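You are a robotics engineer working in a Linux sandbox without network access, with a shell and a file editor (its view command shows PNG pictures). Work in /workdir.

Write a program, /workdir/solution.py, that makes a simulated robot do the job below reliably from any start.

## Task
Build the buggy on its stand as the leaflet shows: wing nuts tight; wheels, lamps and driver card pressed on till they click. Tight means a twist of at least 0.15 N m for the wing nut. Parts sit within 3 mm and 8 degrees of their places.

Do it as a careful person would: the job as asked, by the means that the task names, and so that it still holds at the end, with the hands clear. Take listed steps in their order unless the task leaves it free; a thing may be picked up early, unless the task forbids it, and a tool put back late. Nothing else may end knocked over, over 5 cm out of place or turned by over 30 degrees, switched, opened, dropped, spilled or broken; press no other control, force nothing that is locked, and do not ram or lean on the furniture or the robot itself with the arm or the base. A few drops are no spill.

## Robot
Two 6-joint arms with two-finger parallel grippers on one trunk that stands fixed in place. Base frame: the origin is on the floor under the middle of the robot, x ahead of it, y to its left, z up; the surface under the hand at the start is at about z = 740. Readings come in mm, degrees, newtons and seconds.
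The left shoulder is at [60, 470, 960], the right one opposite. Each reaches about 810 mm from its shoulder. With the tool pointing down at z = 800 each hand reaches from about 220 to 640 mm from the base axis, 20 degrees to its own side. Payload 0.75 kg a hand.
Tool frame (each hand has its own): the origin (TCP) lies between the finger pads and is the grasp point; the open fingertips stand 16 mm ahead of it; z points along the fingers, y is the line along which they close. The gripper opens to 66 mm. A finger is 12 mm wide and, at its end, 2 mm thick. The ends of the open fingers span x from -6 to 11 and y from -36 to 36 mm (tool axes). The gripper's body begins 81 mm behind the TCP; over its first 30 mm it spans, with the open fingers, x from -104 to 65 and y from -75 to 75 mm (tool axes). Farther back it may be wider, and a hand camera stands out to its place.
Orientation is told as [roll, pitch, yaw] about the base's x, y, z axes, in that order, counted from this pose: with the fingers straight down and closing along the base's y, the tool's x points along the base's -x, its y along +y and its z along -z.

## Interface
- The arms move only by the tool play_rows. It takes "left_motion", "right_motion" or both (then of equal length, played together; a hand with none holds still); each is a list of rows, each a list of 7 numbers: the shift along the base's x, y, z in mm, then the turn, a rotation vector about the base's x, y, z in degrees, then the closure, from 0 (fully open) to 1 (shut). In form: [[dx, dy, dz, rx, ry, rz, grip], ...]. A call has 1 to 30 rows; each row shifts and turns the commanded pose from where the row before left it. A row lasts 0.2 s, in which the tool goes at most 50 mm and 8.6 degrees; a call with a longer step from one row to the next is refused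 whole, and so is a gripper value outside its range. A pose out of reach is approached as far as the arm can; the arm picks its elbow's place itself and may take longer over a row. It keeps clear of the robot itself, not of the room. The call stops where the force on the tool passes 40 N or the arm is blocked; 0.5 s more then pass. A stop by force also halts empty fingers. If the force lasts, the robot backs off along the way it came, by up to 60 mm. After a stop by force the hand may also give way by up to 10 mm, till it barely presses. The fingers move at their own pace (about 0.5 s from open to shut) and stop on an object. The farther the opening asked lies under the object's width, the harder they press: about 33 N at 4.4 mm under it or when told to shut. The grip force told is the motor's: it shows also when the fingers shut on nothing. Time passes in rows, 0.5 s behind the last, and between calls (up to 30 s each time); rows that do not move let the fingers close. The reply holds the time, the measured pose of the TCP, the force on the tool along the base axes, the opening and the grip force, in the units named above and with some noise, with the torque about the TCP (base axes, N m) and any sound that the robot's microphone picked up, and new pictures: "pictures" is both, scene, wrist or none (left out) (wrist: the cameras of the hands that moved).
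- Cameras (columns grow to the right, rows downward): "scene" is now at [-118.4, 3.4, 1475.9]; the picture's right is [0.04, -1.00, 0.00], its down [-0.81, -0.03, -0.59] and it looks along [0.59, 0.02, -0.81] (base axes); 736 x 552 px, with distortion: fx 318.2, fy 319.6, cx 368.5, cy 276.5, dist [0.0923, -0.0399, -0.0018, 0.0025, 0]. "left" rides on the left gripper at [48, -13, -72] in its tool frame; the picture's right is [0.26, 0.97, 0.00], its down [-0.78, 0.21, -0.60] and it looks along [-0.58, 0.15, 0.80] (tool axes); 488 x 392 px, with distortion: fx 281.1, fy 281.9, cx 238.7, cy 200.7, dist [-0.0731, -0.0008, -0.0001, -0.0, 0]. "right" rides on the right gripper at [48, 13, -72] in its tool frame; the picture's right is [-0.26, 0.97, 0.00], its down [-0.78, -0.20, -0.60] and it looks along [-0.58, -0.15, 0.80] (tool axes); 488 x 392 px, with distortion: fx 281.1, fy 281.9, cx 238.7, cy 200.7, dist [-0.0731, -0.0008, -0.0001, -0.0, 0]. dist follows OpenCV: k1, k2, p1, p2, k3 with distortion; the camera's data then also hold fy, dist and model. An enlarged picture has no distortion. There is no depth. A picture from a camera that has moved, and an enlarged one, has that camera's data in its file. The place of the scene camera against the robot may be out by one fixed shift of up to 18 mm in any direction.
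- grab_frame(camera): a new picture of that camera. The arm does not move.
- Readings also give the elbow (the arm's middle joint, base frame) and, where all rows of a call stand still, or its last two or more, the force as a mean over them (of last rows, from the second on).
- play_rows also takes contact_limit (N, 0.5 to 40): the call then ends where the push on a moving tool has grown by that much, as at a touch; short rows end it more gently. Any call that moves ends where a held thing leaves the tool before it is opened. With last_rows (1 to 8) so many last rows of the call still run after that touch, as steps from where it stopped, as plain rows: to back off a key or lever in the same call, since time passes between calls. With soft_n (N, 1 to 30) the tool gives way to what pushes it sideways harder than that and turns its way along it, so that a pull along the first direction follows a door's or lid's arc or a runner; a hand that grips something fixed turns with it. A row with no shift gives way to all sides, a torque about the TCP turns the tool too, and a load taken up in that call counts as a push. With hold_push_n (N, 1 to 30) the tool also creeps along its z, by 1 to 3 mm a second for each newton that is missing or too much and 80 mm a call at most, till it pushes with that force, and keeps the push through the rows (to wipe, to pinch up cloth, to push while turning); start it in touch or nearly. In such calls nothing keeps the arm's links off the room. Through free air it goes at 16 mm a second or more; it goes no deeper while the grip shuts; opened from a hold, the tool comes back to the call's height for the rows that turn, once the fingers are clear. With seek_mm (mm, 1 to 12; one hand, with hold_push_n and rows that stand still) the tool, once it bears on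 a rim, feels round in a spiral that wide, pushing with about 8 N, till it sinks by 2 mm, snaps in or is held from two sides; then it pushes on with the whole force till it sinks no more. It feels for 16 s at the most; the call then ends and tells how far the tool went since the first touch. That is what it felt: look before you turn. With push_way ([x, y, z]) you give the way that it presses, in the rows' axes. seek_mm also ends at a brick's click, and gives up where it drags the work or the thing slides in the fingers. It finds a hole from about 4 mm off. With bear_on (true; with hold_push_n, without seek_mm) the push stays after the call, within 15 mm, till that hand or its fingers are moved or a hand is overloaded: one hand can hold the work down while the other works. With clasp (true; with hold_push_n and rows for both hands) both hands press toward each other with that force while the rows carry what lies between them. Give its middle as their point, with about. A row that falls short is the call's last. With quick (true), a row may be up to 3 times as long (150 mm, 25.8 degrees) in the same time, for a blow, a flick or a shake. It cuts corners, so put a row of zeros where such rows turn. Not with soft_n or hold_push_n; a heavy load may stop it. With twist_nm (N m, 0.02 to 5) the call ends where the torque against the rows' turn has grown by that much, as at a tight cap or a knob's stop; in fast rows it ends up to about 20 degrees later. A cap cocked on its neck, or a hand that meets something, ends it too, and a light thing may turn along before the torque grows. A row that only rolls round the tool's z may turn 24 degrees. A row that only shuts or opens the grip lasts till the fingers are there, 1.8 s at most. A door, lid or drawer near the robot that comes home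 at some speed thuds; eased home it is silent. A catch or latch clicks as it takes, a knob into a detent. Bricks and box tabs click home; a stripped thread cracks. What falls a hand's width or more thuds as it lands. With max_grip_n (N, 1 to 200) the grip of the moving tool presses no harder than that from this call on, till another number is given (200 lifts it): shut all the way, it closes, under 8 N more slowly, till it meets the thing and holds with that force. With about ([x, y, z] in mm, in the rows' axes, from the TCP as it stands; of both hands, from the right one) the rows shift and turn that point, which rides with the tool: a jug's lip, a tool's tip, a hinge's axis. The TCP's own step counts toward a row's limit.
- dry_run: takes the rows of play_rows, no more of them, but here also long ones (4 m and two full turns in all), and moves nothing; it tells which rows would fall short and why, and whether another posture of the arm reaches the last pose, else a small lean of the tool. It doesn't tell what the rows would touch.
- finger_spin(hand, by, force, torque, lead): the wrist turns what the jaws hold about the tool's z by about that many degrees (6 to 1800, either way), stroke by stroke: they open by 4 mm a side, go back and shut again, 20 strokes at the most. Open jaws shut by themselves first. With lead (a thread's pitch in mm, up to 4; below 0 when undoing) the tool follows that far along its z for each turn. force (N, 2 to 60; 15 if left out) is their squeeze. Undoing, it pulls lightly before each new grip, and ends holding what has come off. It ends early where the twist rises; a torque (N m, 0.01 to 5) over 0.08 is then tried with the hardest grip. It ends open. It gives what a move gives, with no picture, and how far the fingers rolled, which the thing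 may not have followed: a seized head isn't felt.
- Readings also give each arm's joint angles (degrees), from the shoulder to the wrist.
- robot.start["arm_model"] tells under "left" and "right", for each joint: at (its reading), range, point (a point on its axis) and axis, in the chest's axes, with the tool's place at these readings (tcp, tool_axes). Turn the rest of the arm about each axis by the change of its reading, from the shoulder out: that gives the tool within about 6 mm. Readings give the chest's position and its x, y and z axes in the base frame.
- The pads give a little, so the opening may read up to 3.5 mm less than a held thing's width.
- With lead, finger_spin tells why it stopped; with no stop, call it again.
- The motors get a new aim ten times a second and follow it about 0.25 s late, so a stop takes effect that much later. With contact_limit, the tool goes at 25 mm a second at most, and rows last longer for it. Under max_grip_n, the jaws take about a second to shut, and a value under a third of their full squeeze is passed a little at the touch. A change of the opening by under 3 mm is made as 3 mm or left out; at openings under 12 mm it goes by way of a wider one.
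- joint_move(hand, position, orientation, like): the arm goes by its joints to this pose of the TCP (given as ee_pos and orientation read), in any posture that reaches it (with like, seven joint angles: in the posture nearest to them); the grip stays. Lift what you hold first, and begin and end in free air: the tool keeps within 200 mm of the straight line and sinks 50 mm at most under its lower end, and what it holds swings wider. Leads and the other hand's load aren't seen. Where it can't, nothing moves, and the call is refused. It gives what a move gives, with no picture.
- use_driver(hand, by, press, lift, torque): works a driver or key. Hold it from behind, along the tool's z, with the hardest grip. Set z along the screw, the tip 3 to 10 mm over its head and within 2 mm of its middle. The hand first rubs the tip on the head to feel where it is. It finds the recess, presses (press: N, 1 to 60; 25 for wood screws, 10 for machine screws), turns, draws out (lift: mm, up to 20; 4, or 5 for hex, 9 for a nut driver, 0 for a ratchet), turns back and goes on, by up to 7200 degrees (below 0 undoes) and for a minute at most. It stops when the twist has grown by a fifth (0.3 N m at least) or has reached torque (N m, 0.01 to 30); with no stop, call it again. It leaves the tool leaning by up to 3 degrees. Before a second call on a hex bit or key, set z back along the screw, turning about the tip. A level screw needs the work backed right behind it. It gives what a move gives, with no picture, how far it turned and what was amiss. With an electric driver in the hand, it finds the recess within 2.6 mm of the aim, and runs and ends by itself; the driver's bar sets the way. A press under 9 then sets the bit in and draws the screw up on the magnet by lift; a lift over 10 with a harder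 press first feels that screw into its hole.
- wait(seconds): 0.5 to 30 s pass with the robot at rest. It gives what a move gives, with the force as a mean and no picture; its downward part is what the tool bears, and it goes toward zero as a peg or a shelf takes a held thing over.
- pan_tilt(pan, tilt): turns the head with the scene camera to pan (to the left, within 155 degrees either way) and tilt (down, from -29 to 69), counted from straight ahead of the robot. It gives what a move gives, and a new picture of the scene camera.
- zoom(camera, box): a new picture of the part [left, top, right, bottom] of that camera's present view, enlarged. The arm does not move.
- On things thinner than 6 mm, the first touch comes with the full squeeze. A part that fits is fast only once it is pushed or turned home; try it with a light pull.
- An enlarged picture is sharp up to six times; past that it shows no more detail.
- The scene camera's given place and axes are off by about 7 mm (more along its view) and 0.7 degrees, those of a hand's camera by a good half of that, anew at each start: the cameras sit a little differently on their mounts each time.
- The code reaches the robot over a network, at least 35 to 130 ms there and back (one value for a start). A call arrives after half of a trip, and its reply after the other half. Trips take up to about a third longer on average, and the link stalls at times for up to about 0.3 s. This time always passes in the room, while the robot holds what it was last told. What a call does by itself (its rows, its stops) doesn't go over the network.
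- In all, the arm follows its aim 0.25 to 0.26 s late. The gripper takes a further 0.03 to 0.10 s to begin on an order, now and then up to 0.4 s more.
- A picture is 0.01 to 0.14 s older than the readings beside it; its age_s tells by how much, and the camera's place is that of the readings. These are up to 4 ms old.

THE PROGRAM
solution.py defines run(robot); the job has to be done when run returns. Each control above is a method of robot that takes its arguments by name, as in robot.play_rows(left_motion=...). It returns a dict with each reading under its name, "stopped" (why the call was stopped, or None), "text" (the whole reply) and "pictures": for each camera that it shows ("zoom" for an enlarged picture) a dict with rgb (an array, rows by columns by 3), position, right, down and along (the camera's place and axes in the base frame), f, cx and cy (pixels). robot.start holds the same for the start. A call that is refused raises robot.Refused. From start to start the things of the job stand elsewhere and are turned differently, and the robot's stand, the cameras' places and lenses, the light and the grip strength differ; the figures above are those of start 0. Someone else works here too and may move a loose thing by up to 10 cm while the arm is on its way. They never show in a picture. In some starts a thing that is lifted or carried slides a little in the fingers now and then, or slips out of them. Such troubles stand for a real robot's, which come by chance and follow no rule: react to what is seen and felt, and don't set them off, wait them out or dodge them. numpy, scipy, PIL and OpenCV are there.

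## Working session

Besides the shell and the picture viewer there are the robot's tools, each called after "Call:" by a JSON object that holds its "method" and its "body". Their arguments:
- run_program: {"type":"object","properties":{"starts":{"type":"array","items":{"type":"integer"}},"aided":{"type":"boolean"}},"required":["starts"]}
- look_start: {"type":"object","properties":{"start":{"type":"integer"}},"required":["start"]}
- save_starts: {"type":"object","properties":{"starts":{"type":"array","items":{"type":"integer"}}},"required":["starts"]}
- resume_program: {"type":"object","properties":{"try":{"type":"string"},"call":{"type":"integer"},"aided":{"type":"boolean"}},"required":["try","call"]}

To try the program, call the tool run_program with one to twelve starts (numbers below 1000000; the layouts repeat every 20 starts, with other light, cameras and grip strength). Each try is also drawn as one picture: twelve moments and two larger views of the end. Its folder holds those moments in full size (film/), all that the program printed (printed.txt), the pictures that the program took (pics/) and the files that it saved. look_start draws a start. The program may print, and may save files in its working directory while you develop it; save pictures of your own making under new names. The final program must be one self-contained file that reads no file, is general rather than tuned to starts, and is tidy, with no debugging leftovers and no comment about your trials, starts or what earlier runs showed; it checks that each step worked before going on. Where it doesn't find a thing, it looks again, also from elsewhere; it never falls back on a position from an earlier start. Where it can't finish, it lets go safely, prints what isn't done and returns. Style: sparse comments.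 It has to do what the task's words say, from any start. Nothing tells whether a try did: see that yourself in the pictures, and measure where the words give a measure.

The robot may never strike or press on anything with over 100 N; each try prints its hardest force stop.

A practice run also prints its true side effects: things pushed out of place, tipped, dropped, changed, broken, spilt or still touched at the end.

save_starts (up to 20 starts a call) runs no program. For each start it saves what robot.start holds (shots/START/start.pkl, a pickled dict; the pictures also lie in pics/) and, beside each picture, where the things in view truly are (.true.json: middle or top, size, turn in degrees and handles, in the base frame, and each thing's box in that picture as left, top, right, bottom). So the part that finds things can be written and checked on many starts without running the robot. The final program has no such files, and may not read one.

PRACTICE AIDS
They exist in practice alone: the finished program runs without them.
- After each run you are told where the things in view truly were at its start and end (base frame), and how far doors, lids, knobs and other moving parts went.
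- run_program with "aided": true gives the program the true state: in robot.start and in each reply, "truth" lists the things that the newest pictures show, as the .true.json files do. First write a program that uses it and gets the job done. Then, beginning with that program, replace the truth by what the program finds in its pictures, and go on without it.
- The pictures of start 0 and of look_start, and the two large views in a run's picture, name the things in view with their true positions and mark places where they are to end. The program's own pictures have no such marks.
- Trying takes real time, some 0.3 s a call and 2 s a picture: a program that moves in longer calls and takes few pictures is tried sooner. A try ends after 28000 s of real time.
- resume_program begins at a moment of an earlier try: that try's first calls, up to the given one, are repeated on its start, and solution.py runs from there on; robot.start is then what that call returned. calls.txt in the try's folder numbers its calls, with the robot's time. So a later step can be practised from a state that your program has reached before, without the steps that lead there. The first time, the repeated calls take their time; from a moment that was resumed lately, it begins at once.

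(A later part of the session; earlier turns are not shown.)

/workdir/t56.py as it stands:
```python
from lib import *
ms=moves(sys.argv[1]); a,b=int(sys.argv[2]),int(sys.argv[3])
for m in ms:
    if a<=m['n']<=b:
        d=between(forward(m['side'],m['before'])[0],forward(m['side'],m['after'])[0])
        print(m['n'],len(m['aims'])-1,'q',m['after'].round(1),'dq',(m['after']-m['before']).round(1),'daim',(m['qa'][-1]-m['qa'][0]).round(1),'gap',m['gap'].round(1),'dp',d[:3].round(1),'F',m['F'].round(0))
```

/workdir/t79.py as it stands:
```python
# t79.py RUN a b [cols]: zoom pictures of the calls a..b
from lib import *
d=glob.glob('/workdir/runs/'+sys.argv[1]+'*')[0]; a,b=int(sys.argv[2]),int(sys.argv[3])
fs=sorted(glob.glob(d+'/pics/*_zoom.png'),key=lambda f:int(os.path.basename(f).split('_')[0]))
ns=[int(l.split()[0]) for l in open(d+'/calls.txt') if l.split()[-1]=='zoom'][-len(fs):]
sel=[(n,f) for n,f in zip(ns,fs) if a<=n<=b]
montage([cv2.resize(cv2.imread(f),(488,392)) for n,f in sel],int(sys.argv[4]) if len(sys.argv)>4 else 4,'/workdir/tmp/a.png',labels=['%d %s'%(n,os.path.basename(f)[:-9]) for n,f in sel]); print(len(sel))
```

View /workdir/tmp/a.png

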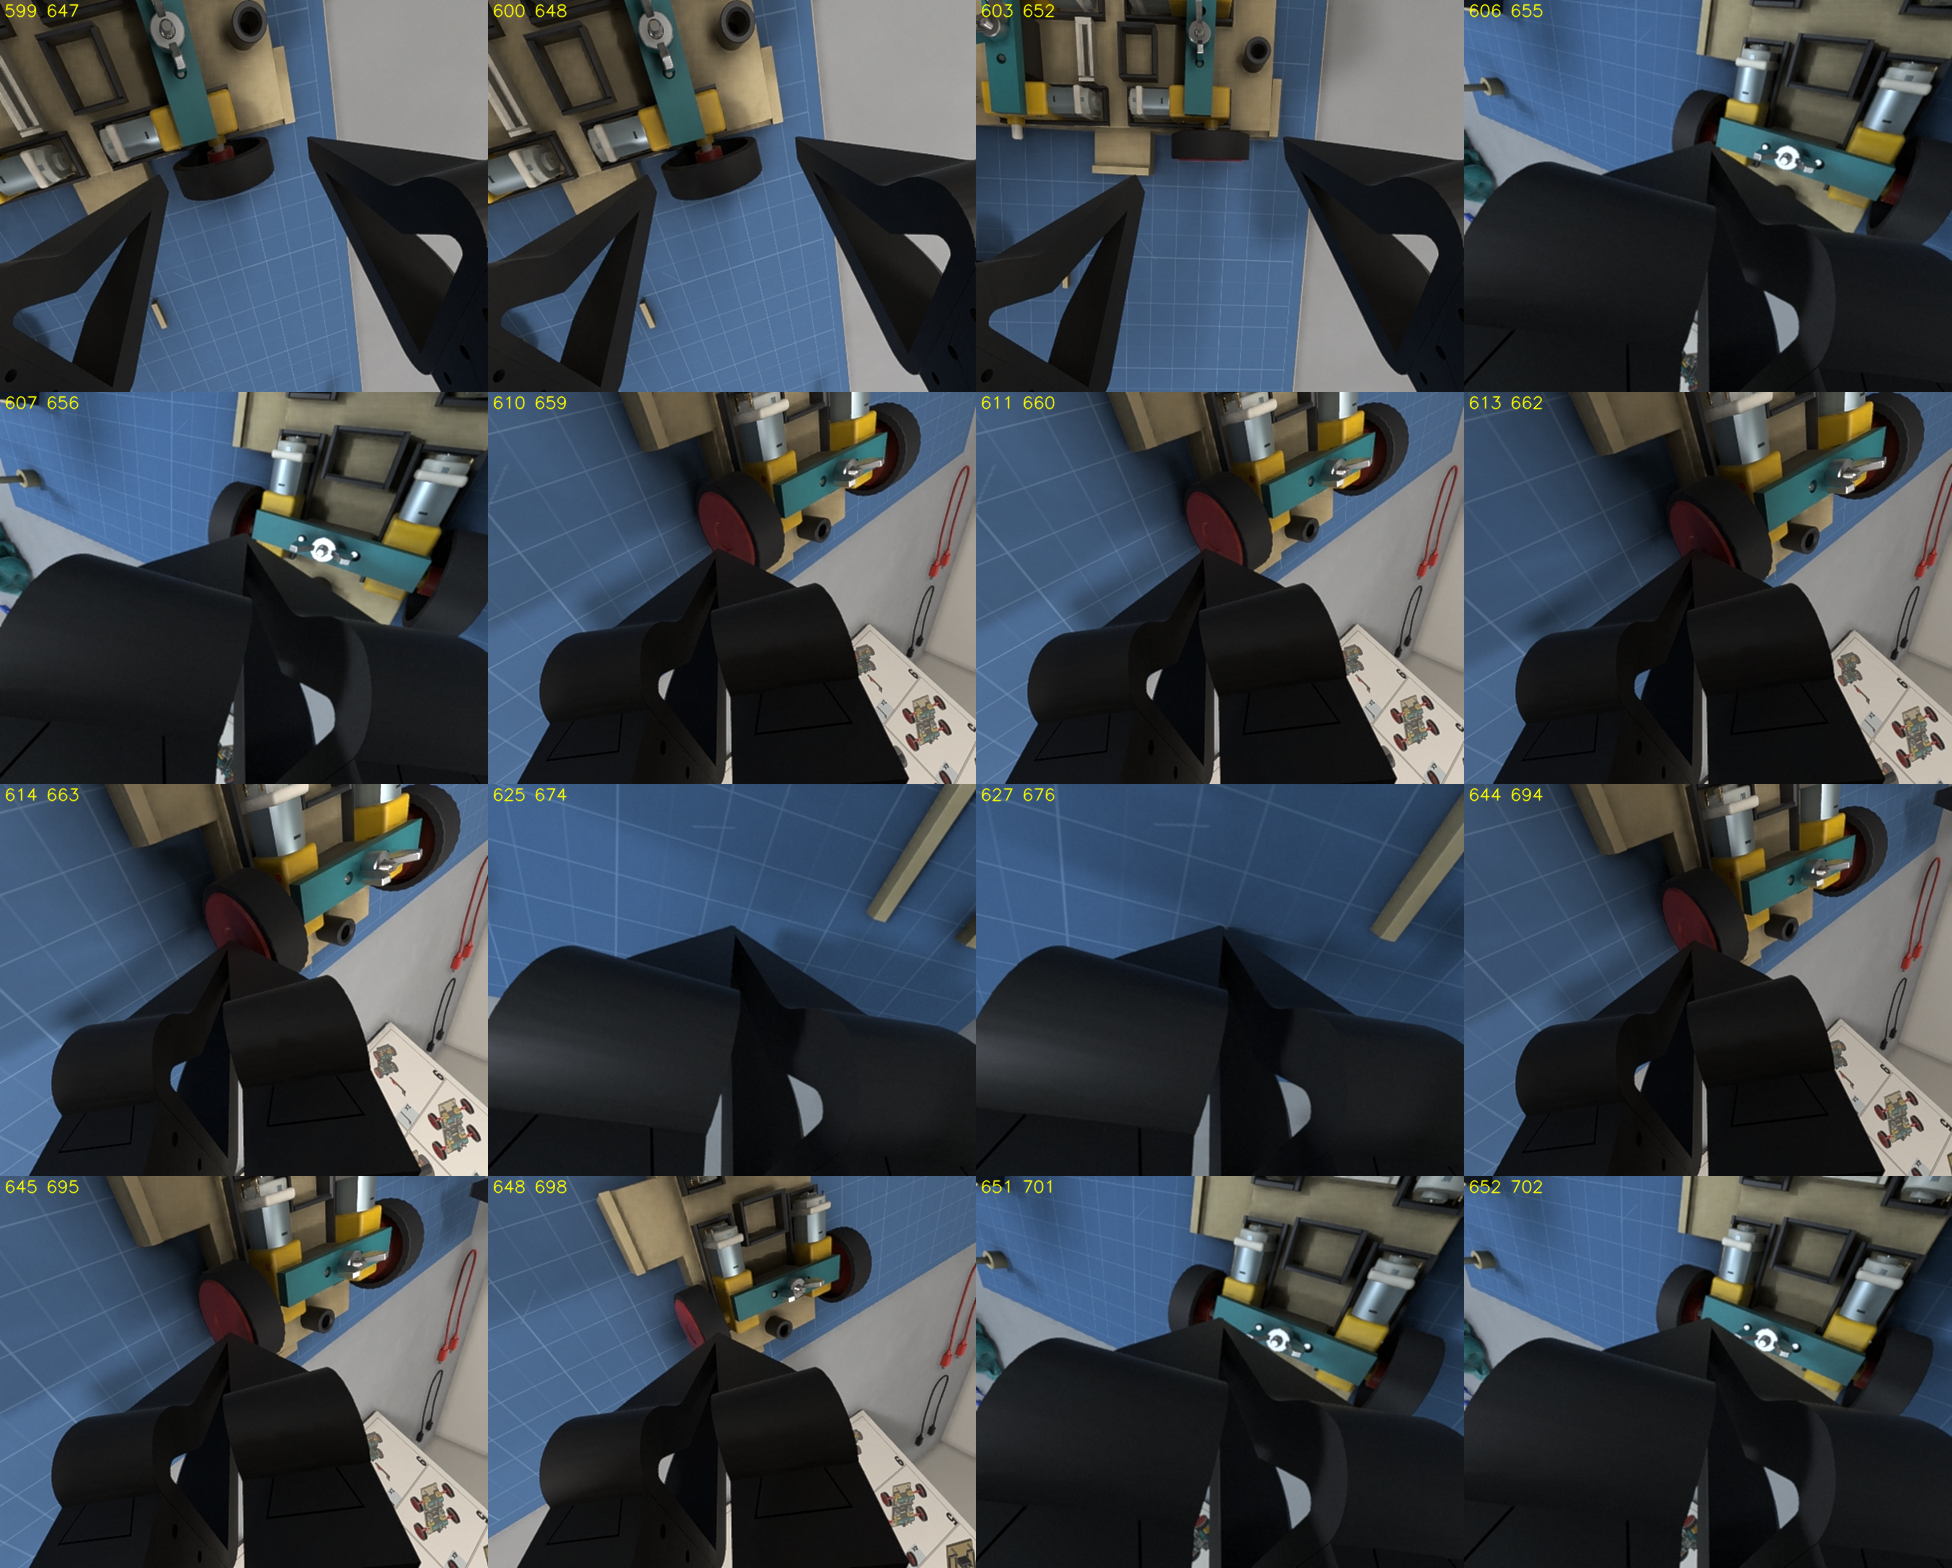

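```bash
cd /workdir; ./r t79.py 039_start48 496 553 4; ./r t56.py 039_start48 515 550 | cut -c1-210
```

```text
13
515 15 q [ -4.5 -16.3 112.9   0.1  83.5  -4.3] dq [-33.5 -61.1  41.2  -3.8  17.9 -34.4] daim [-33.3 -59.2  42.1  -4.   17.8 -34.3] gap [-0.1 -0.1 -0.1 -0.1 -0.  -0.2] dp [-174.2 -281.8  233.1] F [1. 1. 4.]
516 17 q [33.6 43.3 75.7 28.7 48.9 23.3] dq [  -5.    -6.7   17.6   12.4  -14.4 -104.3] daim [  -5.3   -5.2   18.5   12.3  -14.9 -104.5] gap [-0.2 -0.4 -0.4 -0.1 -0.   0.1] dp [  2.5  33.2 -10.2] F [ 1. -1.  4.
518 5 q [34.7 45.9 74.1 28.2 47.4 24.6] dq [ 1.1  2.6 -1.6 -0.6 -1.5  1.3] daim [ 1.4  2.6 -2.5 -0.5 -1.1  1.3] gap [ 0.1 -0.4 -1.4 -0.   0.4  0.2] dp [ -0.5  -9.7 -17.1] F [-12.   8.   2.]
520 1 q [34.9 46.4 73.  27.8 47.9 25.2] dq [ 0.2  0.5 -1.1 -0.3  0.5  0.6] daim [ 0.3  0.4 -1.  -0.4  0.4  0.7] gap [ 0.3 -0.5 -1.2 -0.1  0.3  0.2] dp [ 1.5 -3.2  0.9] F [-11.   8.   2.]
521 1 q [35.2 46.8 72.3 27.6 48.  25.7] dq [ 0.2  0.4 -0.7 -0.2  0.1  0.5] daim [ 0.3  0.4 -0.9 -0.2  0.3  0.6] gap [ 0.3 -0.4 -1.4 -0.2  0.4  0.3] dp [ 0.5 -2.8 -0.4] F [-11.   9.   3.]
522 1 q [35.2 47.  71.9 27.3 48.2 26.1] dq [ 0.1  0.2 -0.3 -0.4  0.1  0.3] daim [ 0.8 -0.1 -0.2  0.3 -0.4  0. ] gap [ 1.1 -0.7 -1.2  0.5 -0.1 -0. ] dp [ 0.7 -0.3 -0.3] F [-5.  8.  2.]
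523 15 q [29.4 44.8 72.   4.1 64.8 30. ] dq [ 33.9  61.  -41.    4.  -18.6  34.3] daim [ 34.1  60.6 -41.9   4.  -18.4  34.9] gap [ 0.1 -0.6 -1.1 -0.1  0.2  0.5] dp [ 173.6  285.3 -232.9] F [-10.  -6.   2.]
525 5 q [28.9 47.5 72.3  4.  62.6 29.8] dq [-0.5  2.7  0.3 -0.  -2.2 -0.2] daim [-0.8  2.6  1.2  0.  -2.7 -0.7] gap [-0.2 -0.6 -0.2 -0.  -0.3  0. ] dp [  0.2  -5.1 -25.5] F [-3. -0.  3.]
527 1 q [29.  47.8 72.3  3.9 61.9 29.9] dq [ 0.   0.4 -0.  -0.1 -0.7  0.2] daim [ 0.6  0.4 -0.2 -0.  -0.8  0.6] gap [ 0.3 -0.6 -0.3  0.1 -0.3  0.5] dp [ 1.4  0.7 -3.1] F [-3. -3.  3.]
528 1 q [29.1 47.9 72.3  3.9 62.  30.1] dq [ 0.2  0.1  0.  -0.   0.   0.2] daim [ 0.1 -0.   0.1  0.1 -0.2  0. ] gap [ 0.3 -0.7 -0.3  0.2 -0.5  0.3] dp [-1.1  0.9 -0.8] F [-7. -5.  3.]
529 1 q [29.1 48.  72.3  4.  61.5 30. ] dq [-0.   0.1 -0.   0.1 -0.5 -0.1] daim [-0.5 -0.8  0.   0.1 -0.2 -0.7] gap [-0.2 -1.6 -0.2  0.2 -0.2 -0.3] dp [ 1.2  0.9 -0.6] F [ 2.  1. -1.]
530 1 q [29.1 47.9 72.3  4.1 61.9 30. ] dq [ 0.  -0.1  0.   0.1  0.4 -0. ] daim [-0.1 -0.5  0.1  0.   0.5 -0. ] gap [-0.3 -2.1 -0.2  0.1 -0.1 -0.2] dp [-1.5 -0.3  0.4] F [ 6.  5. -4.]
531 1 q [29.1 47.8 72.3  3.9 61.9 30. ] dq [-0.  -0.1 -0.  -0.2 -0.   0. ] daim [-0.  -0.1 -0.1 -0.2 -0.2  0. ] gap [-0.3 -2.1 -0.3  0.1 -0.3 -0.2] dp [ 0.7 -0.4  0.8] F [ 9.  5. -6.]
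532 1 q [29.1 47.8 72.3  3.9 61.6 29.9] dq [ 0.  -0.  -0.   0.  -0.3 -0. ] daim [ 0.   0.3  0.1  0.  -0.4 -0. ] gap [-0.3 -1.7 -0.2  0.1 -0.4 -0.2] dp [1.1 0.7 0.2] F [ 6.  4. -3.]
533 1 q [29.1 47.8 72.6  3.8 61.1 30. ] dq [-0.   0.   0.3 -0.1 -0.5  0. ] daim [ 0.5  2.5  1.4 -0.  -0.1 -0. ] gap [ 0.2  0.7  1.   0.1 -0.  -0.2] dp [ 0.  -0.5 -1.5] F [ 8.  4. 15.]
534 1 q [35.3 47.2 71.5 27.  48.3 26.2] dq [ 0.   0.2 -0.4 -0.1  0.4  0. ] daim [ 0.8  0.  -0.1  0.3 -0.4  0. ] gap [ 1.9 -0.9 -0.9  1.  -0.6 -0.1] dp [ 0.1 -0.3  0.1] F [-6. 10.  3.]
535 1 q [29.1 47.8 72.7  3.8 60.9 30. ] dq [ 0.  -0.1  0.1 -0.1 -0.1  0. ] daim [ 0.5 -0.  -0.1  0.2 -0.2  0. ] gap [ 0.6  0.8  0.8  0.4 -0.1 -0.2] dp [-0.  0.  0.] F [ 0. -3. 15.]
536 1 q [35.3 47.2 71.5 27.  48.2 26.2] dq [ 0.  -0.   0.  -0.1 -0.1  0. ] daim [ 0.8 -0.  -0.1  0.3 -0.4  0. ] gap [ 2.7 -0.9 -1.1  1.3 -0.9 -0.1] dp [ 0.1 -0.2  0. ] F [-3. 12.  5.]
537 1 q [29.1 47.7 72.8  3.9 60.8 29.9] dq [-0.  -0.   0.1  0.1 -0.1 -0.1] daim [ 0.5 -0.  -0.1  0.2 -0.2  0. ] gap [ 1.2  0.8  0.6  0.5 -0.2 -0.1] dp [ 0.  -0.1  0. ] F [ 8.  1. 16.]
538 1 q [35.3 47.2 71.6 27.1 47.8 26.2] dq [ 0.   0.  -0.  -0.  -0.3  0.1] daim [ 0.8 -0.  -0.1  0.3 -0.4  0. ] gap [ 3.5 -1.  -1.2  1.5 -0.9 -0. ] dp [ 0.8 -0.5 -0.2] F [ 3. 11.  4.]
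539 1 q [29.1 47.7 72.9  3.8 60.7 29.9] dq [-0. -0.  0.  0. -0. -0.] daim [ 0.5 -0.  -0.1  0.2 -0.2  0. ] gap [ 1.6  0.8  0.4  0.7 -0.3 -0.1] dp [ 0.  -0.1 -0. ] F [ 1. -4. 15.]
540 1 q [35.3 47.2 71.6 27.1 47.6 26.2] dq [ 0.  -0.   0.1 -0.  -0.1  0.1] daim [ 0.8 -0.  -0.1  0.3 -0.4  0.1] gap [ 4.3 -1.  -1.4  1.7 -1.1 -0. ] dp [-0.1 -0.   0. ] F [-12.  22.   4.]
541 1 q [29.1 47.7 72.9  3.7 60.8 29.9] dq [ 0.   0.  -0.1 -0.1  0.1  0.1] daim [ 0.5 -0.  -0.1  0.2 -0.2  0. ] gap [ 2.   0.7  0.4  1.  -0.7 -0.1] dp [ 0.  -0.   0.1] F [-1. -7. 17.]
542 1 q [35.5 47.2 71.5 27.  47.5 26.4] dq [ 0.1 -0.  -0.   0.  -0.1  0. ] daim [ 0.8 -0.  -0.1  0.3 -0.4  0. ] gap [ 5.  -1.  -1.5  2.1 -1.4 -0.2] dp [-0.2 -1.1  0.3] F [-8. 23.  4.]
543 2 q [35.4 47.3 71.4 27.2 47.9 26.4] dq [-0.1  0.  -0.1  0.2  0.3 -0.1] daim [-5.   0.2  0.8 -1.7  2.3 -0.2] gap [ 0.1 -0.9 -0.5  0.3  0.6 -0.3] dp [-0.2  0.5  0. ] F [ 2. -1.  1.]
544 1 q [29.1 47.7 72.8  4.  61.2 29.9] dq [ 0.   0.  -0.1  0.1  0.3 -0. ] daim [-2.4 -2.3 -1.1 -0.7  1.1 -0.1] gap [-0.3 -1.6 -0.6  0.   0.  -0.1] dp [-0.9 -0.2 -0. ] F [ 0.  0. -4.]
545 5 q [29.1 44.7 72.1  4.2 65.2 30.1] dq [-0.  -3.1 -0.7  0.2  4.   0.3] daim [ 0.2 -3.5 -1.3  0.1  4.4  0.6] gap [-0.1 -2.  -1.2 -0.1  0.3  0.2] dp [-0.8  0.7 31.2] F [-0.  0. -6.]
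546 5 q [34.1 43.6 75.5 27.7 49.1 24.3] dq [-1.2 -3.6  4.   0.3  1.2 -2. ] daim [-2.  -5.4  4.7  0.2  0.6 -1.4] gap [-0.6 -2.7  0.1 -0.  -0.1  0.3] dp [-6.7 16.9 13.9] F [11. -8. -6.]
549 15 q [ -4.3 -16.5 113.2  -0.1  83.3  -4.2] dq [-33.3 -61.2  41.2  -4.2  18.  -34.3] daim [-33.6 -59.1  42.1  -4.1  17.8 -34.9] gap [-0.3  0.  -0.2  0.1  0.1 -0.3] dp [-174.7 -282.   231.9] F [2. 2. 4.]
550 6 q [38.9 39.6 67.7 13.9 63.6 38.3] dq [  4.9  -3.9  -8.  -13.8  14.5  14.1] daim [  5.3  -1.8  -8.8 -13.7  14.8  13.7] gap [-0.1 -0.4 -0.9  0.1  0.2  0. ] dp [-19.1 -11.4  61.9] F [-5.  5.  1.]
```

View /workdir/tmp/a.png

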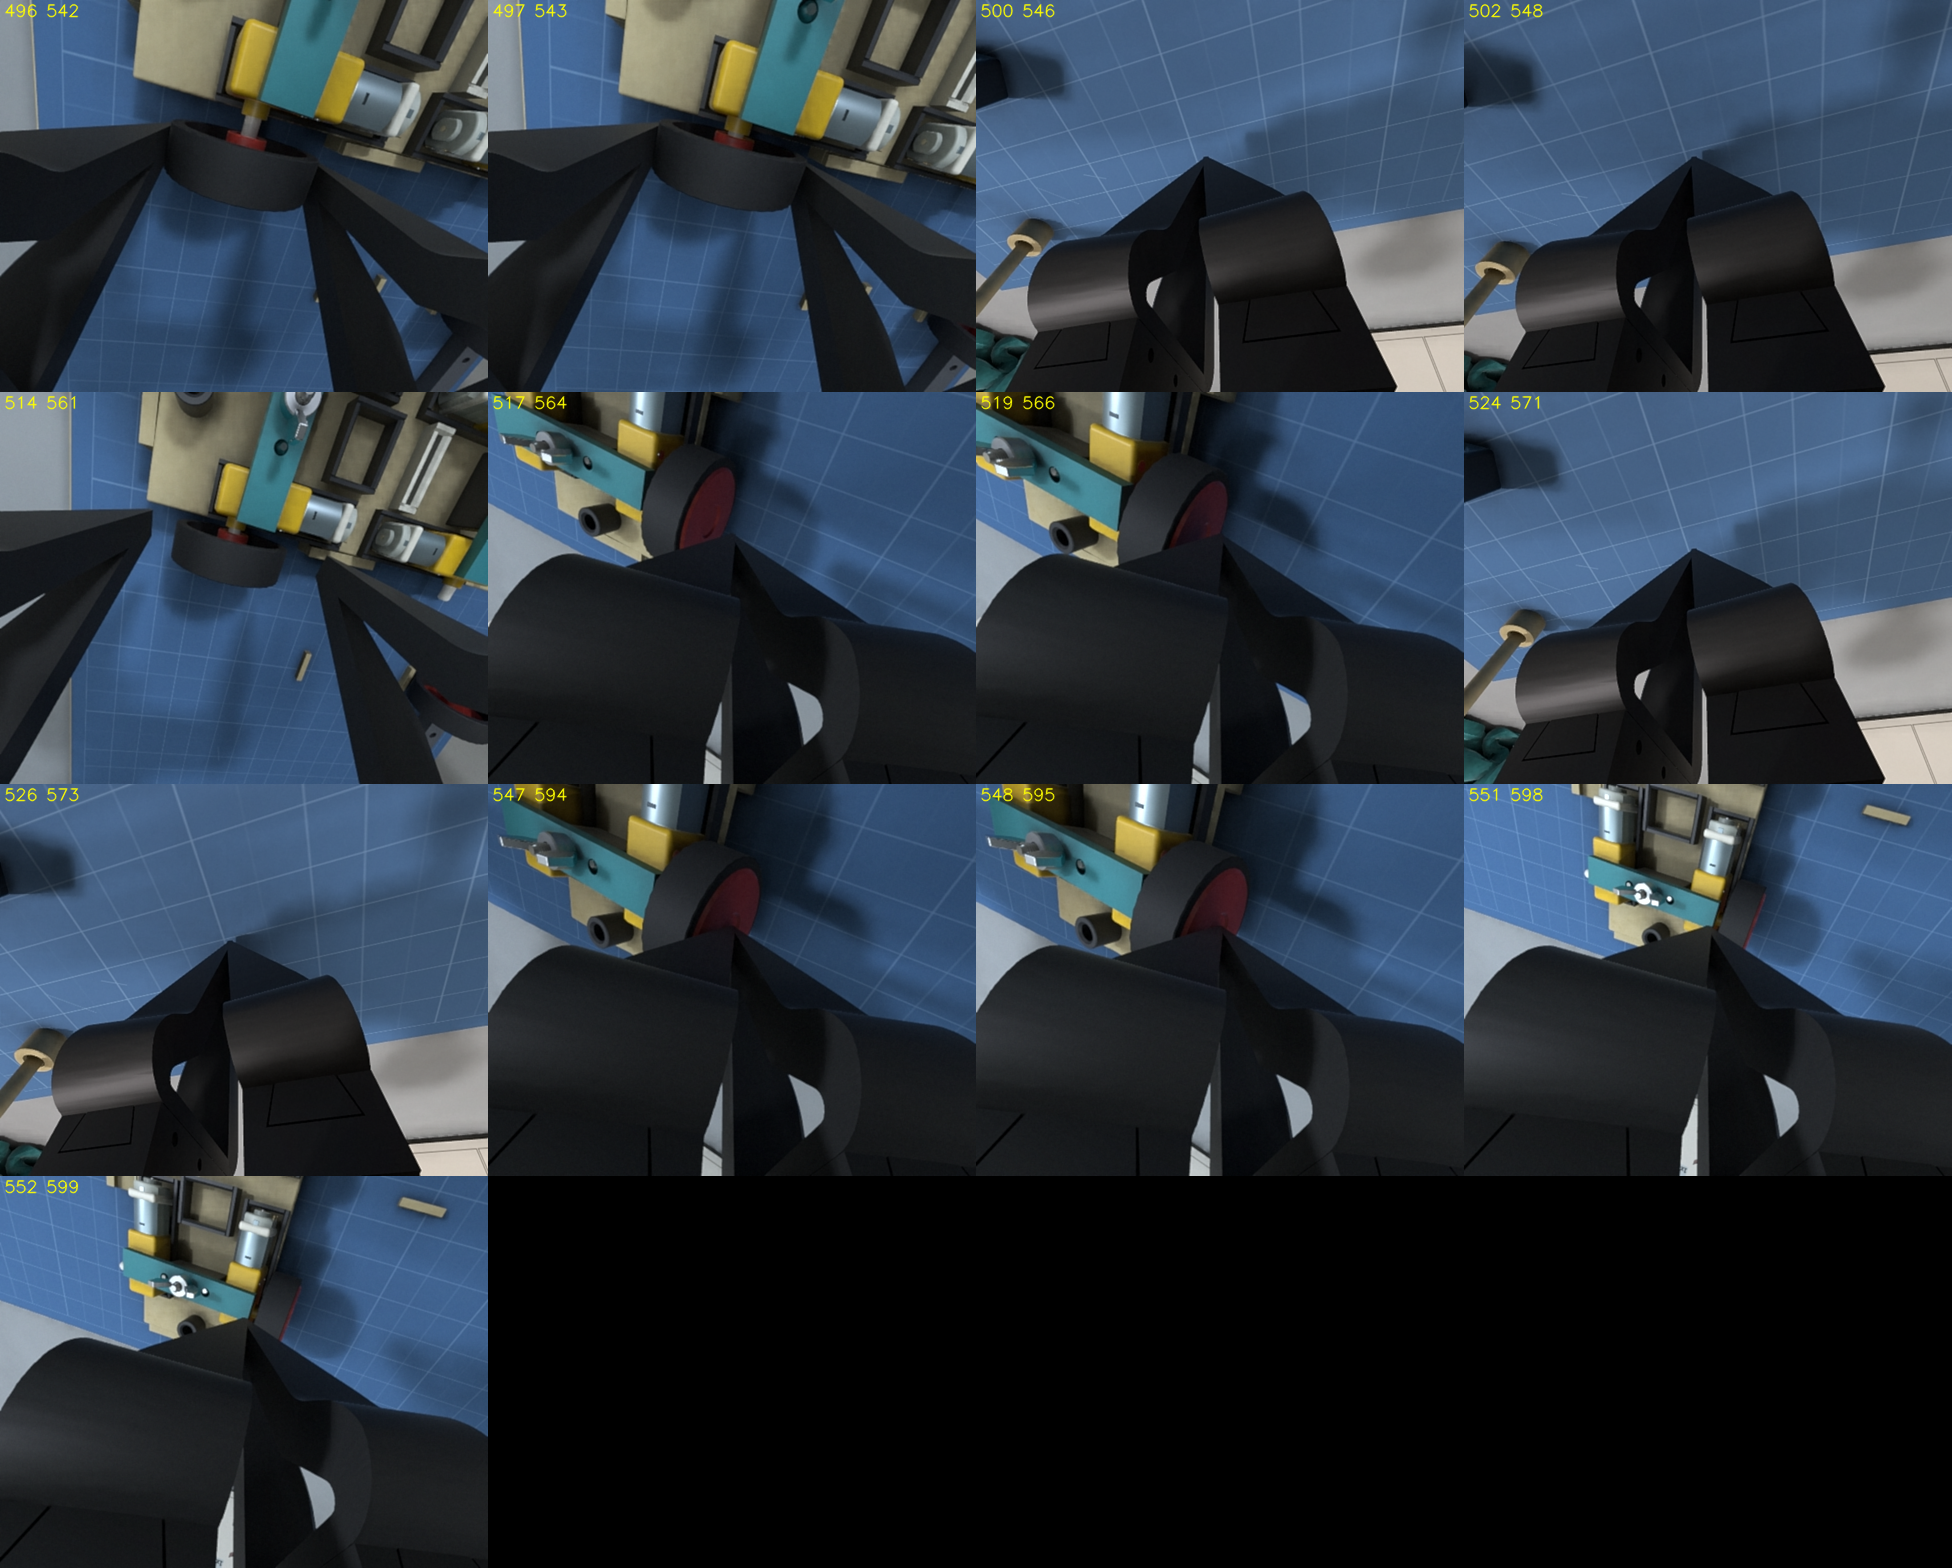

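```bash
cd /workdir; awk '$1>=560 && $1<=930' runs/039_start45/log.txt | grep -E " chassis | push |ENTERED|SOUND|thumb off" | cut -c1-130 | awk '{ if ($3=="chassis") { if (++k%2==0) print } else print }'
```

```text
564 953s chassis [0.3 0.8 -0.0 0.1 -0.0 -2.5] 0.56 125.13
568 956s chassis [0.1 -0.3 -0.0 0.2 0.1 -2.1] 0.61 131.60
568 956s ENTERED rear left wheel 0
577 966s thumb off [0.3 0.6 1.5 0.0 -0.2 0.1]
579 968s push 6 gone [0.9 -1.8 -0.2] F [-10.7 15.2 7.1] [10.7 8.0 13.2] [-1.8 -1.3 0.2]
581 970s push 9 gone [1.3 -2.5 -0.5] F [-2.2 11.7 10.8] [3.8 1.1 14.4] [-2.1 -1.9 0.3]
583 971s push 12 gone [1.5 -3.0 -0.5] F [-11.4 20.6 11.6] [8.6 2.1 15.7] [-2.1 -2.1 0.2]
585 973s push 15 gone [1.6 -3.5 -0.3] F [-13.5 25.5 12.8] [5.7 -2.8 17.6] [-2.0 -2.4 0.1]
586 974s SOUND ['snap']
586 974s push 18 gone [2.0 -5.9 -0.4] F [-5.9 19.5 10.3] [4.4 -1.5 18.0] [-1.2 -2.9 0.1]
603 1001s chassis [0.4 0.6 -0.1 -0.1 -0.1 -2.0] 0.65 195.23
613 1010s chassis [0.4 1.8 -0.1 -0.1 -0.1 -1.4] 0.57 170.81
621 1017s chassis [0.7 2.0 -0.1 -0.0 -0.1 -0.9] 0.60 157.77
623 1018s ENTERED rear right wheel 4
633 1030s thumb off [0.7 0.8 1.5 0.1 -0.1 0.2]
635 1032s push 6 gone [-0.1 1.5 1.9] F [9.3 -15.1 -3.0] [11.3 8.1 13.8] [-1.3 -0.6 0.3]
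637 1033s push 9 gone [-0.5 2.1 2.0] F [6.0 -15.3 -5.3] [2.9 2.3 14.4] [-2.1 -1.5 0.4]
639 1035s push 12 gone [-0.3 3.1 3.4] F [0.5 -12.9 -3.1] [5.2 5.4 15.9] [-2.3 -1.6 0.4]
641 1036s SOUND ['snap']
641 1036s push 15 gone [1.2 5.0 3.8] F [-1.1 -13.8 -2.6] [2.4 3.6 16.1] [-3.5 -2.0 0.3]
647 1043s chassis [0.3 1.5 0.3 -0.1 -0.1 1.0] 0.52 255.99
661 1066s chassis [0.6 -0.7 1.1 -0.2 0.1 1.2] 0.47 133.96
666 1069s chassis [0.9 -1.1 0.7 -0.0 0.1 1.0] 0.40 122.80
668 1071s ENTERED front left wheel 0
676 1080s thumb off [-0.9 0.1 0.3 0.2 -0.1 -0.1]
678 1082s push 6 gone [1.0 -3.5 -0.1] F [-7.1 12.9 4.5] [4.9 3.4 27.0] [-0.6 -0.0 -0.1]
680 1084s push 9 gone [1.0 -4.5 -0.3] F [-7.1 17.9 6.3] [-4.5 -7.7 27.5] [-0.6 -0.2 -0.1]
682 1085s push 12 gone [1.3 -5.5 -0.4] F [-6.0 18.0 5.8] [0.8 -2.2 31.8] [-0.4 -0.2 -0.1]
684 1087s SOUND ['snap']
684 1087s push 15 gone [1.1 -7.5 -0.6] F [-5.4 19.8 5.8] [0.5 -4.9 30.9] [-0.4 -0.2 -0.1]
691 1093s chassis [0.9 1.1 0.0 -0.1 -0.0 0.6] 0.29 205.22
697 1109s chassis [0.4 0.1 0.0 0.0 0.0 1.7] 0.32 35.83
714 1133s chassis [1.0 -0.3 1.2 -0.1 0.1 1.1] 0.23 347.50
724 1141s chassis [-0.7 -0.1 1.8 -0.3 -0.5 -1.0] 0.47 325.07
727 1143s ENTERED front right wheel 1
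734 1152s thumb off [0.3 0.2 0.3 -0.0 -0.2 -0.0]
736 1154s push 6 gone [-0.1 2.4 1.4] F [3.1 -9.9 -6.6] [4.5 3.8 28.0] [0.4 0.3 -0.0]
738 1155s push 9 gone [-0.2 3.0 1.5] F [4.3 -15.2 -5.5] [6.3 4.7 27.1] [0.4 0.3 -0.0]
740 1157s push 12 gone [-0.5 3.4 1.8] F [10.1 -25.0 -4.7] [-0.6 0.8 24.7] [0.4 0.3 -0.0]
742 1158s SOUND ['snap']
742 1158s push 15 gone [-0.8 4.8 2.4] F [7.5 -24.9 -4.2] [5.5 8.5 24.1] [0.3 0.4 -0.0]
749 1164s chassis [-1.0 0.1 1.0 -0.2 -0.3 -0.7] 0.46 366.48
756 1181s chassis [0.3 0.8 0.5 -0.1 0.2 -1.0] 0.46 157.55
772 1207s chassis [0.5 -0.4 0.5 -0.2 0.3 -1.7] 0.45 183.88
779 1212s chassis [0.1 -0.6 0.7 -0.1 0.3 -1.3] 0.42 157.30
779 1212s ENTERED bumper 0
797 1235s chassis [0.1 -0.8 0.4 -0.2 -0.1 -1.2] 0.53 217.70
806 1243s chassis [0.5 -0.8 0.5 -0.2 -0.5 -0.8] 0.49 209.53
808 1244s ENTERED left lamp 1
810 1246s push 6 gone [0.3 -0.2 -0.8] F [-3.3 2.9 12.8]
811 1247s SOUND ['snap']
811 1247s push 9 gone [0.0 -0.3 -1.5] F [-4.5 4.2 17.1]
815 1250s chassis [0.3 -1.0 0.5 -0.3 -0.1 -0.4] 0.53 221.54
846 1308s chassis [0.4 -0.6 0.4 -0.1 -0.0 0.3] 0.40 137.20
862 1322s chassis [1.8 -1.3 0.4 -0.1 -0.2 2.2] 0.35 139.22
864 1323s ENTERED right lamp 3
866 1325s push 6 gone [0.4 -1.1 -0.4] F [-2.7 2.8 11.2]
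867 1326s SOUND ['snap']
867 1326s push 9 gone [0.6 -0.8 -1.6] F [-3.5 2.8 14.8]
871 1329s chassis [1.4 -1.1 0.5 -0.1 -0.1 4.8] 0.39 94.84
903 1383s chassis [1.8 -1.3 1.6 -0.1 -0.7 4.6] 0.42 252.38
912 1390s chassis [2.4 -1.8 1.8 -0.2 -0.7 4.8] 0.44 256.96
912 1390s ENTERED driver card 1
913 1390s SOUND ['snap']
913 1390s push 6 gone [0.2 -0.0 -1.2] F [-6.5 8.3 9.7]
```

```bash
cd /workdir; for f in runs/03[3-9]*/log.txt; do awk -v f=$f '/ENTERED .* wheel/{name=$4" "$5; on=1; s=""; next} on&&/thumb (left|right)/{h=$4} on&&/ push /{gsub(/[\[\]]/,""); s=s sprintf(" %s:%s/%s(%.0f)",$4,$7,$8,$12)} on&&/CHECKPOINT in/{print substr(f,6,11),name,"helper",h,s; on=0}' $f; done
```

```text
033_start9/ rear left helper right  6:-7.5/2.5(3)
033_start9/ rear left helper right  6:-9.3/2.0(3)
034_start11 rear left helper right  6:-1.2/-0.1(4) 9:-1.2/-0.2(5) 12:-1.6/-0.4(7) 15:-2.8/-0.2(6) 18:-3.5/-0.4(6) 21:-5.5/-0.1(2)
034_start6/ rear left helper right  6:-1.3/0.0(4) 9:-1.4/-0.2(8) 12:-1.6/-0.3(8) 15:-1.7/-0.3(11) 18:-2.2/-0.3(12) 21:-6.1/0.0(10)
034_start6/ rear right helper left  6:2.4/-0.4(6) 9:2.8/-0.4(5) 12:4.3/-0.2(6)
034_start6/ front left helper right  6:-0.9/-0.6(8) 9:-1.0/-0.7(11) 12:-1.0/-1.1(13) 15:-2.3/-0.8(16)
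034_start6/ front right helper right  6:1.9/2.5(-4) 9:2.9/2.6(-5) 12:4.5/2.7(-4)
034_start9/ rear left helper right  6:-1.0/-0.4(4) 9:-1.1/-0.4(5) 12:-1.2/-0.6(4) 15:-1.6/-0.4(5) 18:-2.0/-0.3(4) 21:-1.7/-0.1(1)
034_start9/ rear right helper left  6:17.1/-2.4(3)
035_start27 rear left helper right  6:-1.3/-0.1(6) 9:-1.4/-0.3(8) 12:-1.7/-0.3(9) 15:-2.0/-0.4(12) 18:-2.4/-0.5(12) 21:-3.6/-0.4(11)
035_start27 rear right helper right  6:2.3/2.7(-4) 9:2.8/2.9(-2) 12:3.2/3.2(-3) 15:4.7/3.8(-3)
035_start27 front left helper right  6:-1.6/-0.3(4) 9:-1.8/-0.4(5) 12:-2.2/-0.5(10) 15:-3.1/-0.6(12)
035_start27 front right helper right  6:1.8/1.4(-8) 9:2.4/1.9(-10) 12:3.3/2.6(-6)
035_start29 rear left helper right  6:-1.0/-0.6(7) 9:-1.3/-0.8(4) 12:-2.3/-1.0(6) 15:-4.4/-0.9(5)
035_start29 rear right helper left  6:1.9/-0.1(3) 9:2.4/-0.3(2) 12:3.2/-0.1(4) 15:4.2/-0.2(6)
035_start29 front left helper right  6:-1.6/-0.2(6) 9:-1.8/-0.2(6) 12:-4.4/-0.5(11)
035_start29 front right helper left  6:1.8/-0.6(7) 9:2.0/-0.7(7) 12:2.5/-0.6(9) 15:3.0/-0.7(11) 18:6.9/-1.0(8)
035_start31 rear left helper right  6:-21.1/2.5(2)
035_start31 rear left helper right  6:-11.8/0.4(3)
036_start21 rear left helper right  6:-1.7/-0.1(7) 9:-1.8/-0.2(8) 12:-2.0/-0.1(9) 15:-2.1/-0.1(10) 18:-2.3/-0.2(10) 21:-3.4/-0.1(11)
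036_start21 rear right helper left  6:1.3/0.1(6) 9:1.5/0.3(6) 12:1.9/0.3(6) 15:3.1/0.6(7)
036_start21 front left helper right  6:-1.1/-0.8(5) 9:-1.2/-0.9(8) 12:-1.4/-1.0(7) 15:-4.5/-0.9(8)
036_start21 front right helper left  6:2.7/-0.1(4) 9:3.2/-0.0(8) 12:4.3/0.0(10)
036_start26 rear left helper right  6:-0.8/-0.3(7) 9:-0.6/-0.6(9) 12:-0.8/-0.6(9) 15:-2.4/-0.6(10) 18:-3.4/-0.6(10)
036_start26 rear right helper left  6:1.4/0.4(5) 9:1.8/0.4(6) 12:2.2/0.5(5) 15:2.7/0.6(6) 18:4.2/1.0(2)
036_start26 front left helper right  6:-1.2/-0.1(5) 9:-1.4/-0.2(8) 12:-1.7/-0.3(8) 15:-4.0/-0.9(7) 18:-5.9/-1.1(10)
036_start26 front right helper right  6:1.9/2.0(-6) 9:2.9/3.8(-6) 12:4.4/4.5(-2)
036_start33 rear left helper right  6:-1.3/-0.2(7) 9:-1.2/-0.2(7) 12:-1.3/-0.3(9) 15:-1.4/-0.4(9) 18:-3.0/-0.2(11)
036_start33 rear right helper left  6:1.9/-0.1(2) 9:2.9/-0.5(5) 12:3.2/-0.6(5) 15:4.2/-0.3(6)
036_start33 front left helper right  6:-1.3/-0.2(7) 9:-1.5/-0.2(8) 12:-1.7/-0.3(9) 15:-3.1/-0.3(13)
036_start33 front right helper left  6:1.5/-0.0(4) 9:1.8/-0.0(8) 12:2.2/-0.4(11) 15:3.4/-0.0(11)
036_start38 rear left helper right  6:-1.5/-0.0(6) 9:-1.8/-0.1(5) 12:-2.2/-0.2(10) 15:-4.6/-0.7(8) 18:-5.6/-0.8(9)
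036_start38 rear right helper left  6:1.4/-0.3(4) 9:2.0/-0.2(4) 12:2.8/-0.1(2) 15:3.0/-0.1(4) 18:3.8/0.3(5)
036_start38 front left helper right  6:-1.0/-0.2(6) 9:-1.3/-0.2(9) 12:-1.7/-0.3(11) 15:-2.6/-0.1(11)
036_start38 front right helper right  6:1.8/1.4(-5) 9:2.7/1.9(-5) 12:4.2/2.0(-6)
038_start40 rear left helper right  6:-0.5/-0.3(6) 9:-0.6/-0.4(7) 12:-1.1/-0.4(10) 15:-1.5/-0.6(9) 18:-2.7/-0.6(9) 21:-8.1/-0.3(5)
038_start40 rear right helper left  6:2.6/0.2(6) 9:3.0/0.2(5) 12:3.2/0.3(4) 15:3.9/0.7(3) 18:5.0/1.0(6)
038_start40 front left helper right  6:-0.9/-1.0(7) 9:-1.3/-1.2(8) 12:-1.5/-1.3(10) 15:-2.2/-1.0(9)
038_start40 front right helper left  6:4.5/0.2(4) 9:5.1/0.3(7) 12:6.3/0.3(8)
038_start42 rear left helper right  6:-1.3/-0.5(6) 9:-1.3/-0.6(9) 12:-1.5/-0.7(9) 15:-2.4/-0.9(9) 18:-5.5/-1.6(8) 21:-6.9/-1.4(9)
038_start42 rear right helper right  6:2.0/3.5(-4) 9:3.1/5.4(-4) 12:3.9/7.9(-1) 15:5.9/10.1(-2)
038_start42 front left helper right  6:-1.4/-0.4(5) 9:-1.6/-0.6(9) 12:-1.8/-0.7(12) 15:-2.9/-0.6(13)
038_start42 front right helper right  6:1.8/2.4(-4) 9:2.8/2.9(-5) 12:4.5/3.4(-4)
038_start51 rear left helper right  6:-0.8/0.1(5) 9:-0.8/-0.1(6) 12:-1.2/-0.4(6) 15:-2.3/-0.5(6) 18:-4.2/-0.5(6)
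038_start51 rear right helper left  6:1.2/-0.2(2) 9:2.0/-0.4(3) 12:2.8/-0.5(3)
038_start51 front left helper right  6:-0.8/-0.3(5) 9:-0.8/-0.3(6) 12:-1.0/-0.4(8) 15:-2.4/-0.4(11)
038_start51 front right helper left  6:1.4/-0.6(7) 9:2.1/-0.8(8) 12:3.1/-0.9(8)
038_start78 rear left helper right  6:-2.2/-0.4(2) 9:-2.6/-0.3(4) 12:-3.1/-0.5(5) 15:-3.3/-0.9(8) 18:-4.3/-0.8(6)
038_start78 rear right helper left  6:1.9/-0.0(4) 9:2.4/0.1(4) 12:2.7/0.1(2) 15:3.5/0.1(2) 18:4.0/0.3(3) 21:5.0/0.9(5)
038_start78 front left helper right  6:-1.6/-0.0(5) 9:-2.0/-0.3(10) 12:-2.4/-0.5(9)
038_start78 front right helper right  6:1.9/1.6(-6) 9:3.2/1.9(-5) 12:4.2/3.1(-5)
039_start43 rear left helper right  6:-1.3/-0.6(4) 9:-1.3/-0.7(8) 12:-1.5/-0.9(9) 15:-2.2/-0.2(0)
039_start43 rear left helper right  6:-5.3/-1.7(3) 9:-6.1/-1.7(5) 12:-6.9/-1.6(4)
039_start44 rear left helper right  6:-2.0/-0.4(8) 9:-2.0/-0.3(9) 12:-2.3/-0.4(9) 15:-3.4/-0.2(12)
039_start44 rear right helper left  6:1.5/-0.7(2) 9:2.1/-0.6(5) 12:2.4/-0.8(5) 15:3.3/-1.1(8)
039_start44 front left helper right  6:-2.0/-0.5(6) 9:-2.3/-0.7(10) 12:-2.7/-0.7(10) 15:-3.7/-0.3(10)
039_start44 front right helper left  6:1.2/-0.4(5) 9:1.3/-0.6(8) 12:1.5/-0.6(10) 15:3.1/-0.7(11)
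039_start45 rear left helper right  6:-1.8/-0.2(7) 9:-2.5/-0.5(11) 12:-3.0/-0.5(12) 15:-3.5/-0.3(13) 18:-5.9/-0.4(10)
039_start45 rear right helper right  6:1.5/1.9(-3) 9:2.1/2.0(-5) 12:3.1/3.4(-3) 15:5.0/3.8(-3)
039_start45 front left helper right  6:-3.5/-0.1(4) 9:-4.5/-0.3(6) 12:-5.5/-0.4(6) 15:-7.5/-0.6(6)
039_start45 front right helper right  6:2.4/1.4(-7) 9:3.0/1.5(-6) 12:3.4/1.8(-5) 15:4.8/2.4(-4)
039_start48 rear left helper right  6:-5.4/-0.3(6) 9:-5.6/-0.3(7)
039_start48 rear right helper left  6:5.1/1.4(4) 9:5.6/1.5(3) 12:6.3/1.7(5) 15:7.1/1.8(4) 18:7.6/1.7(5)
```

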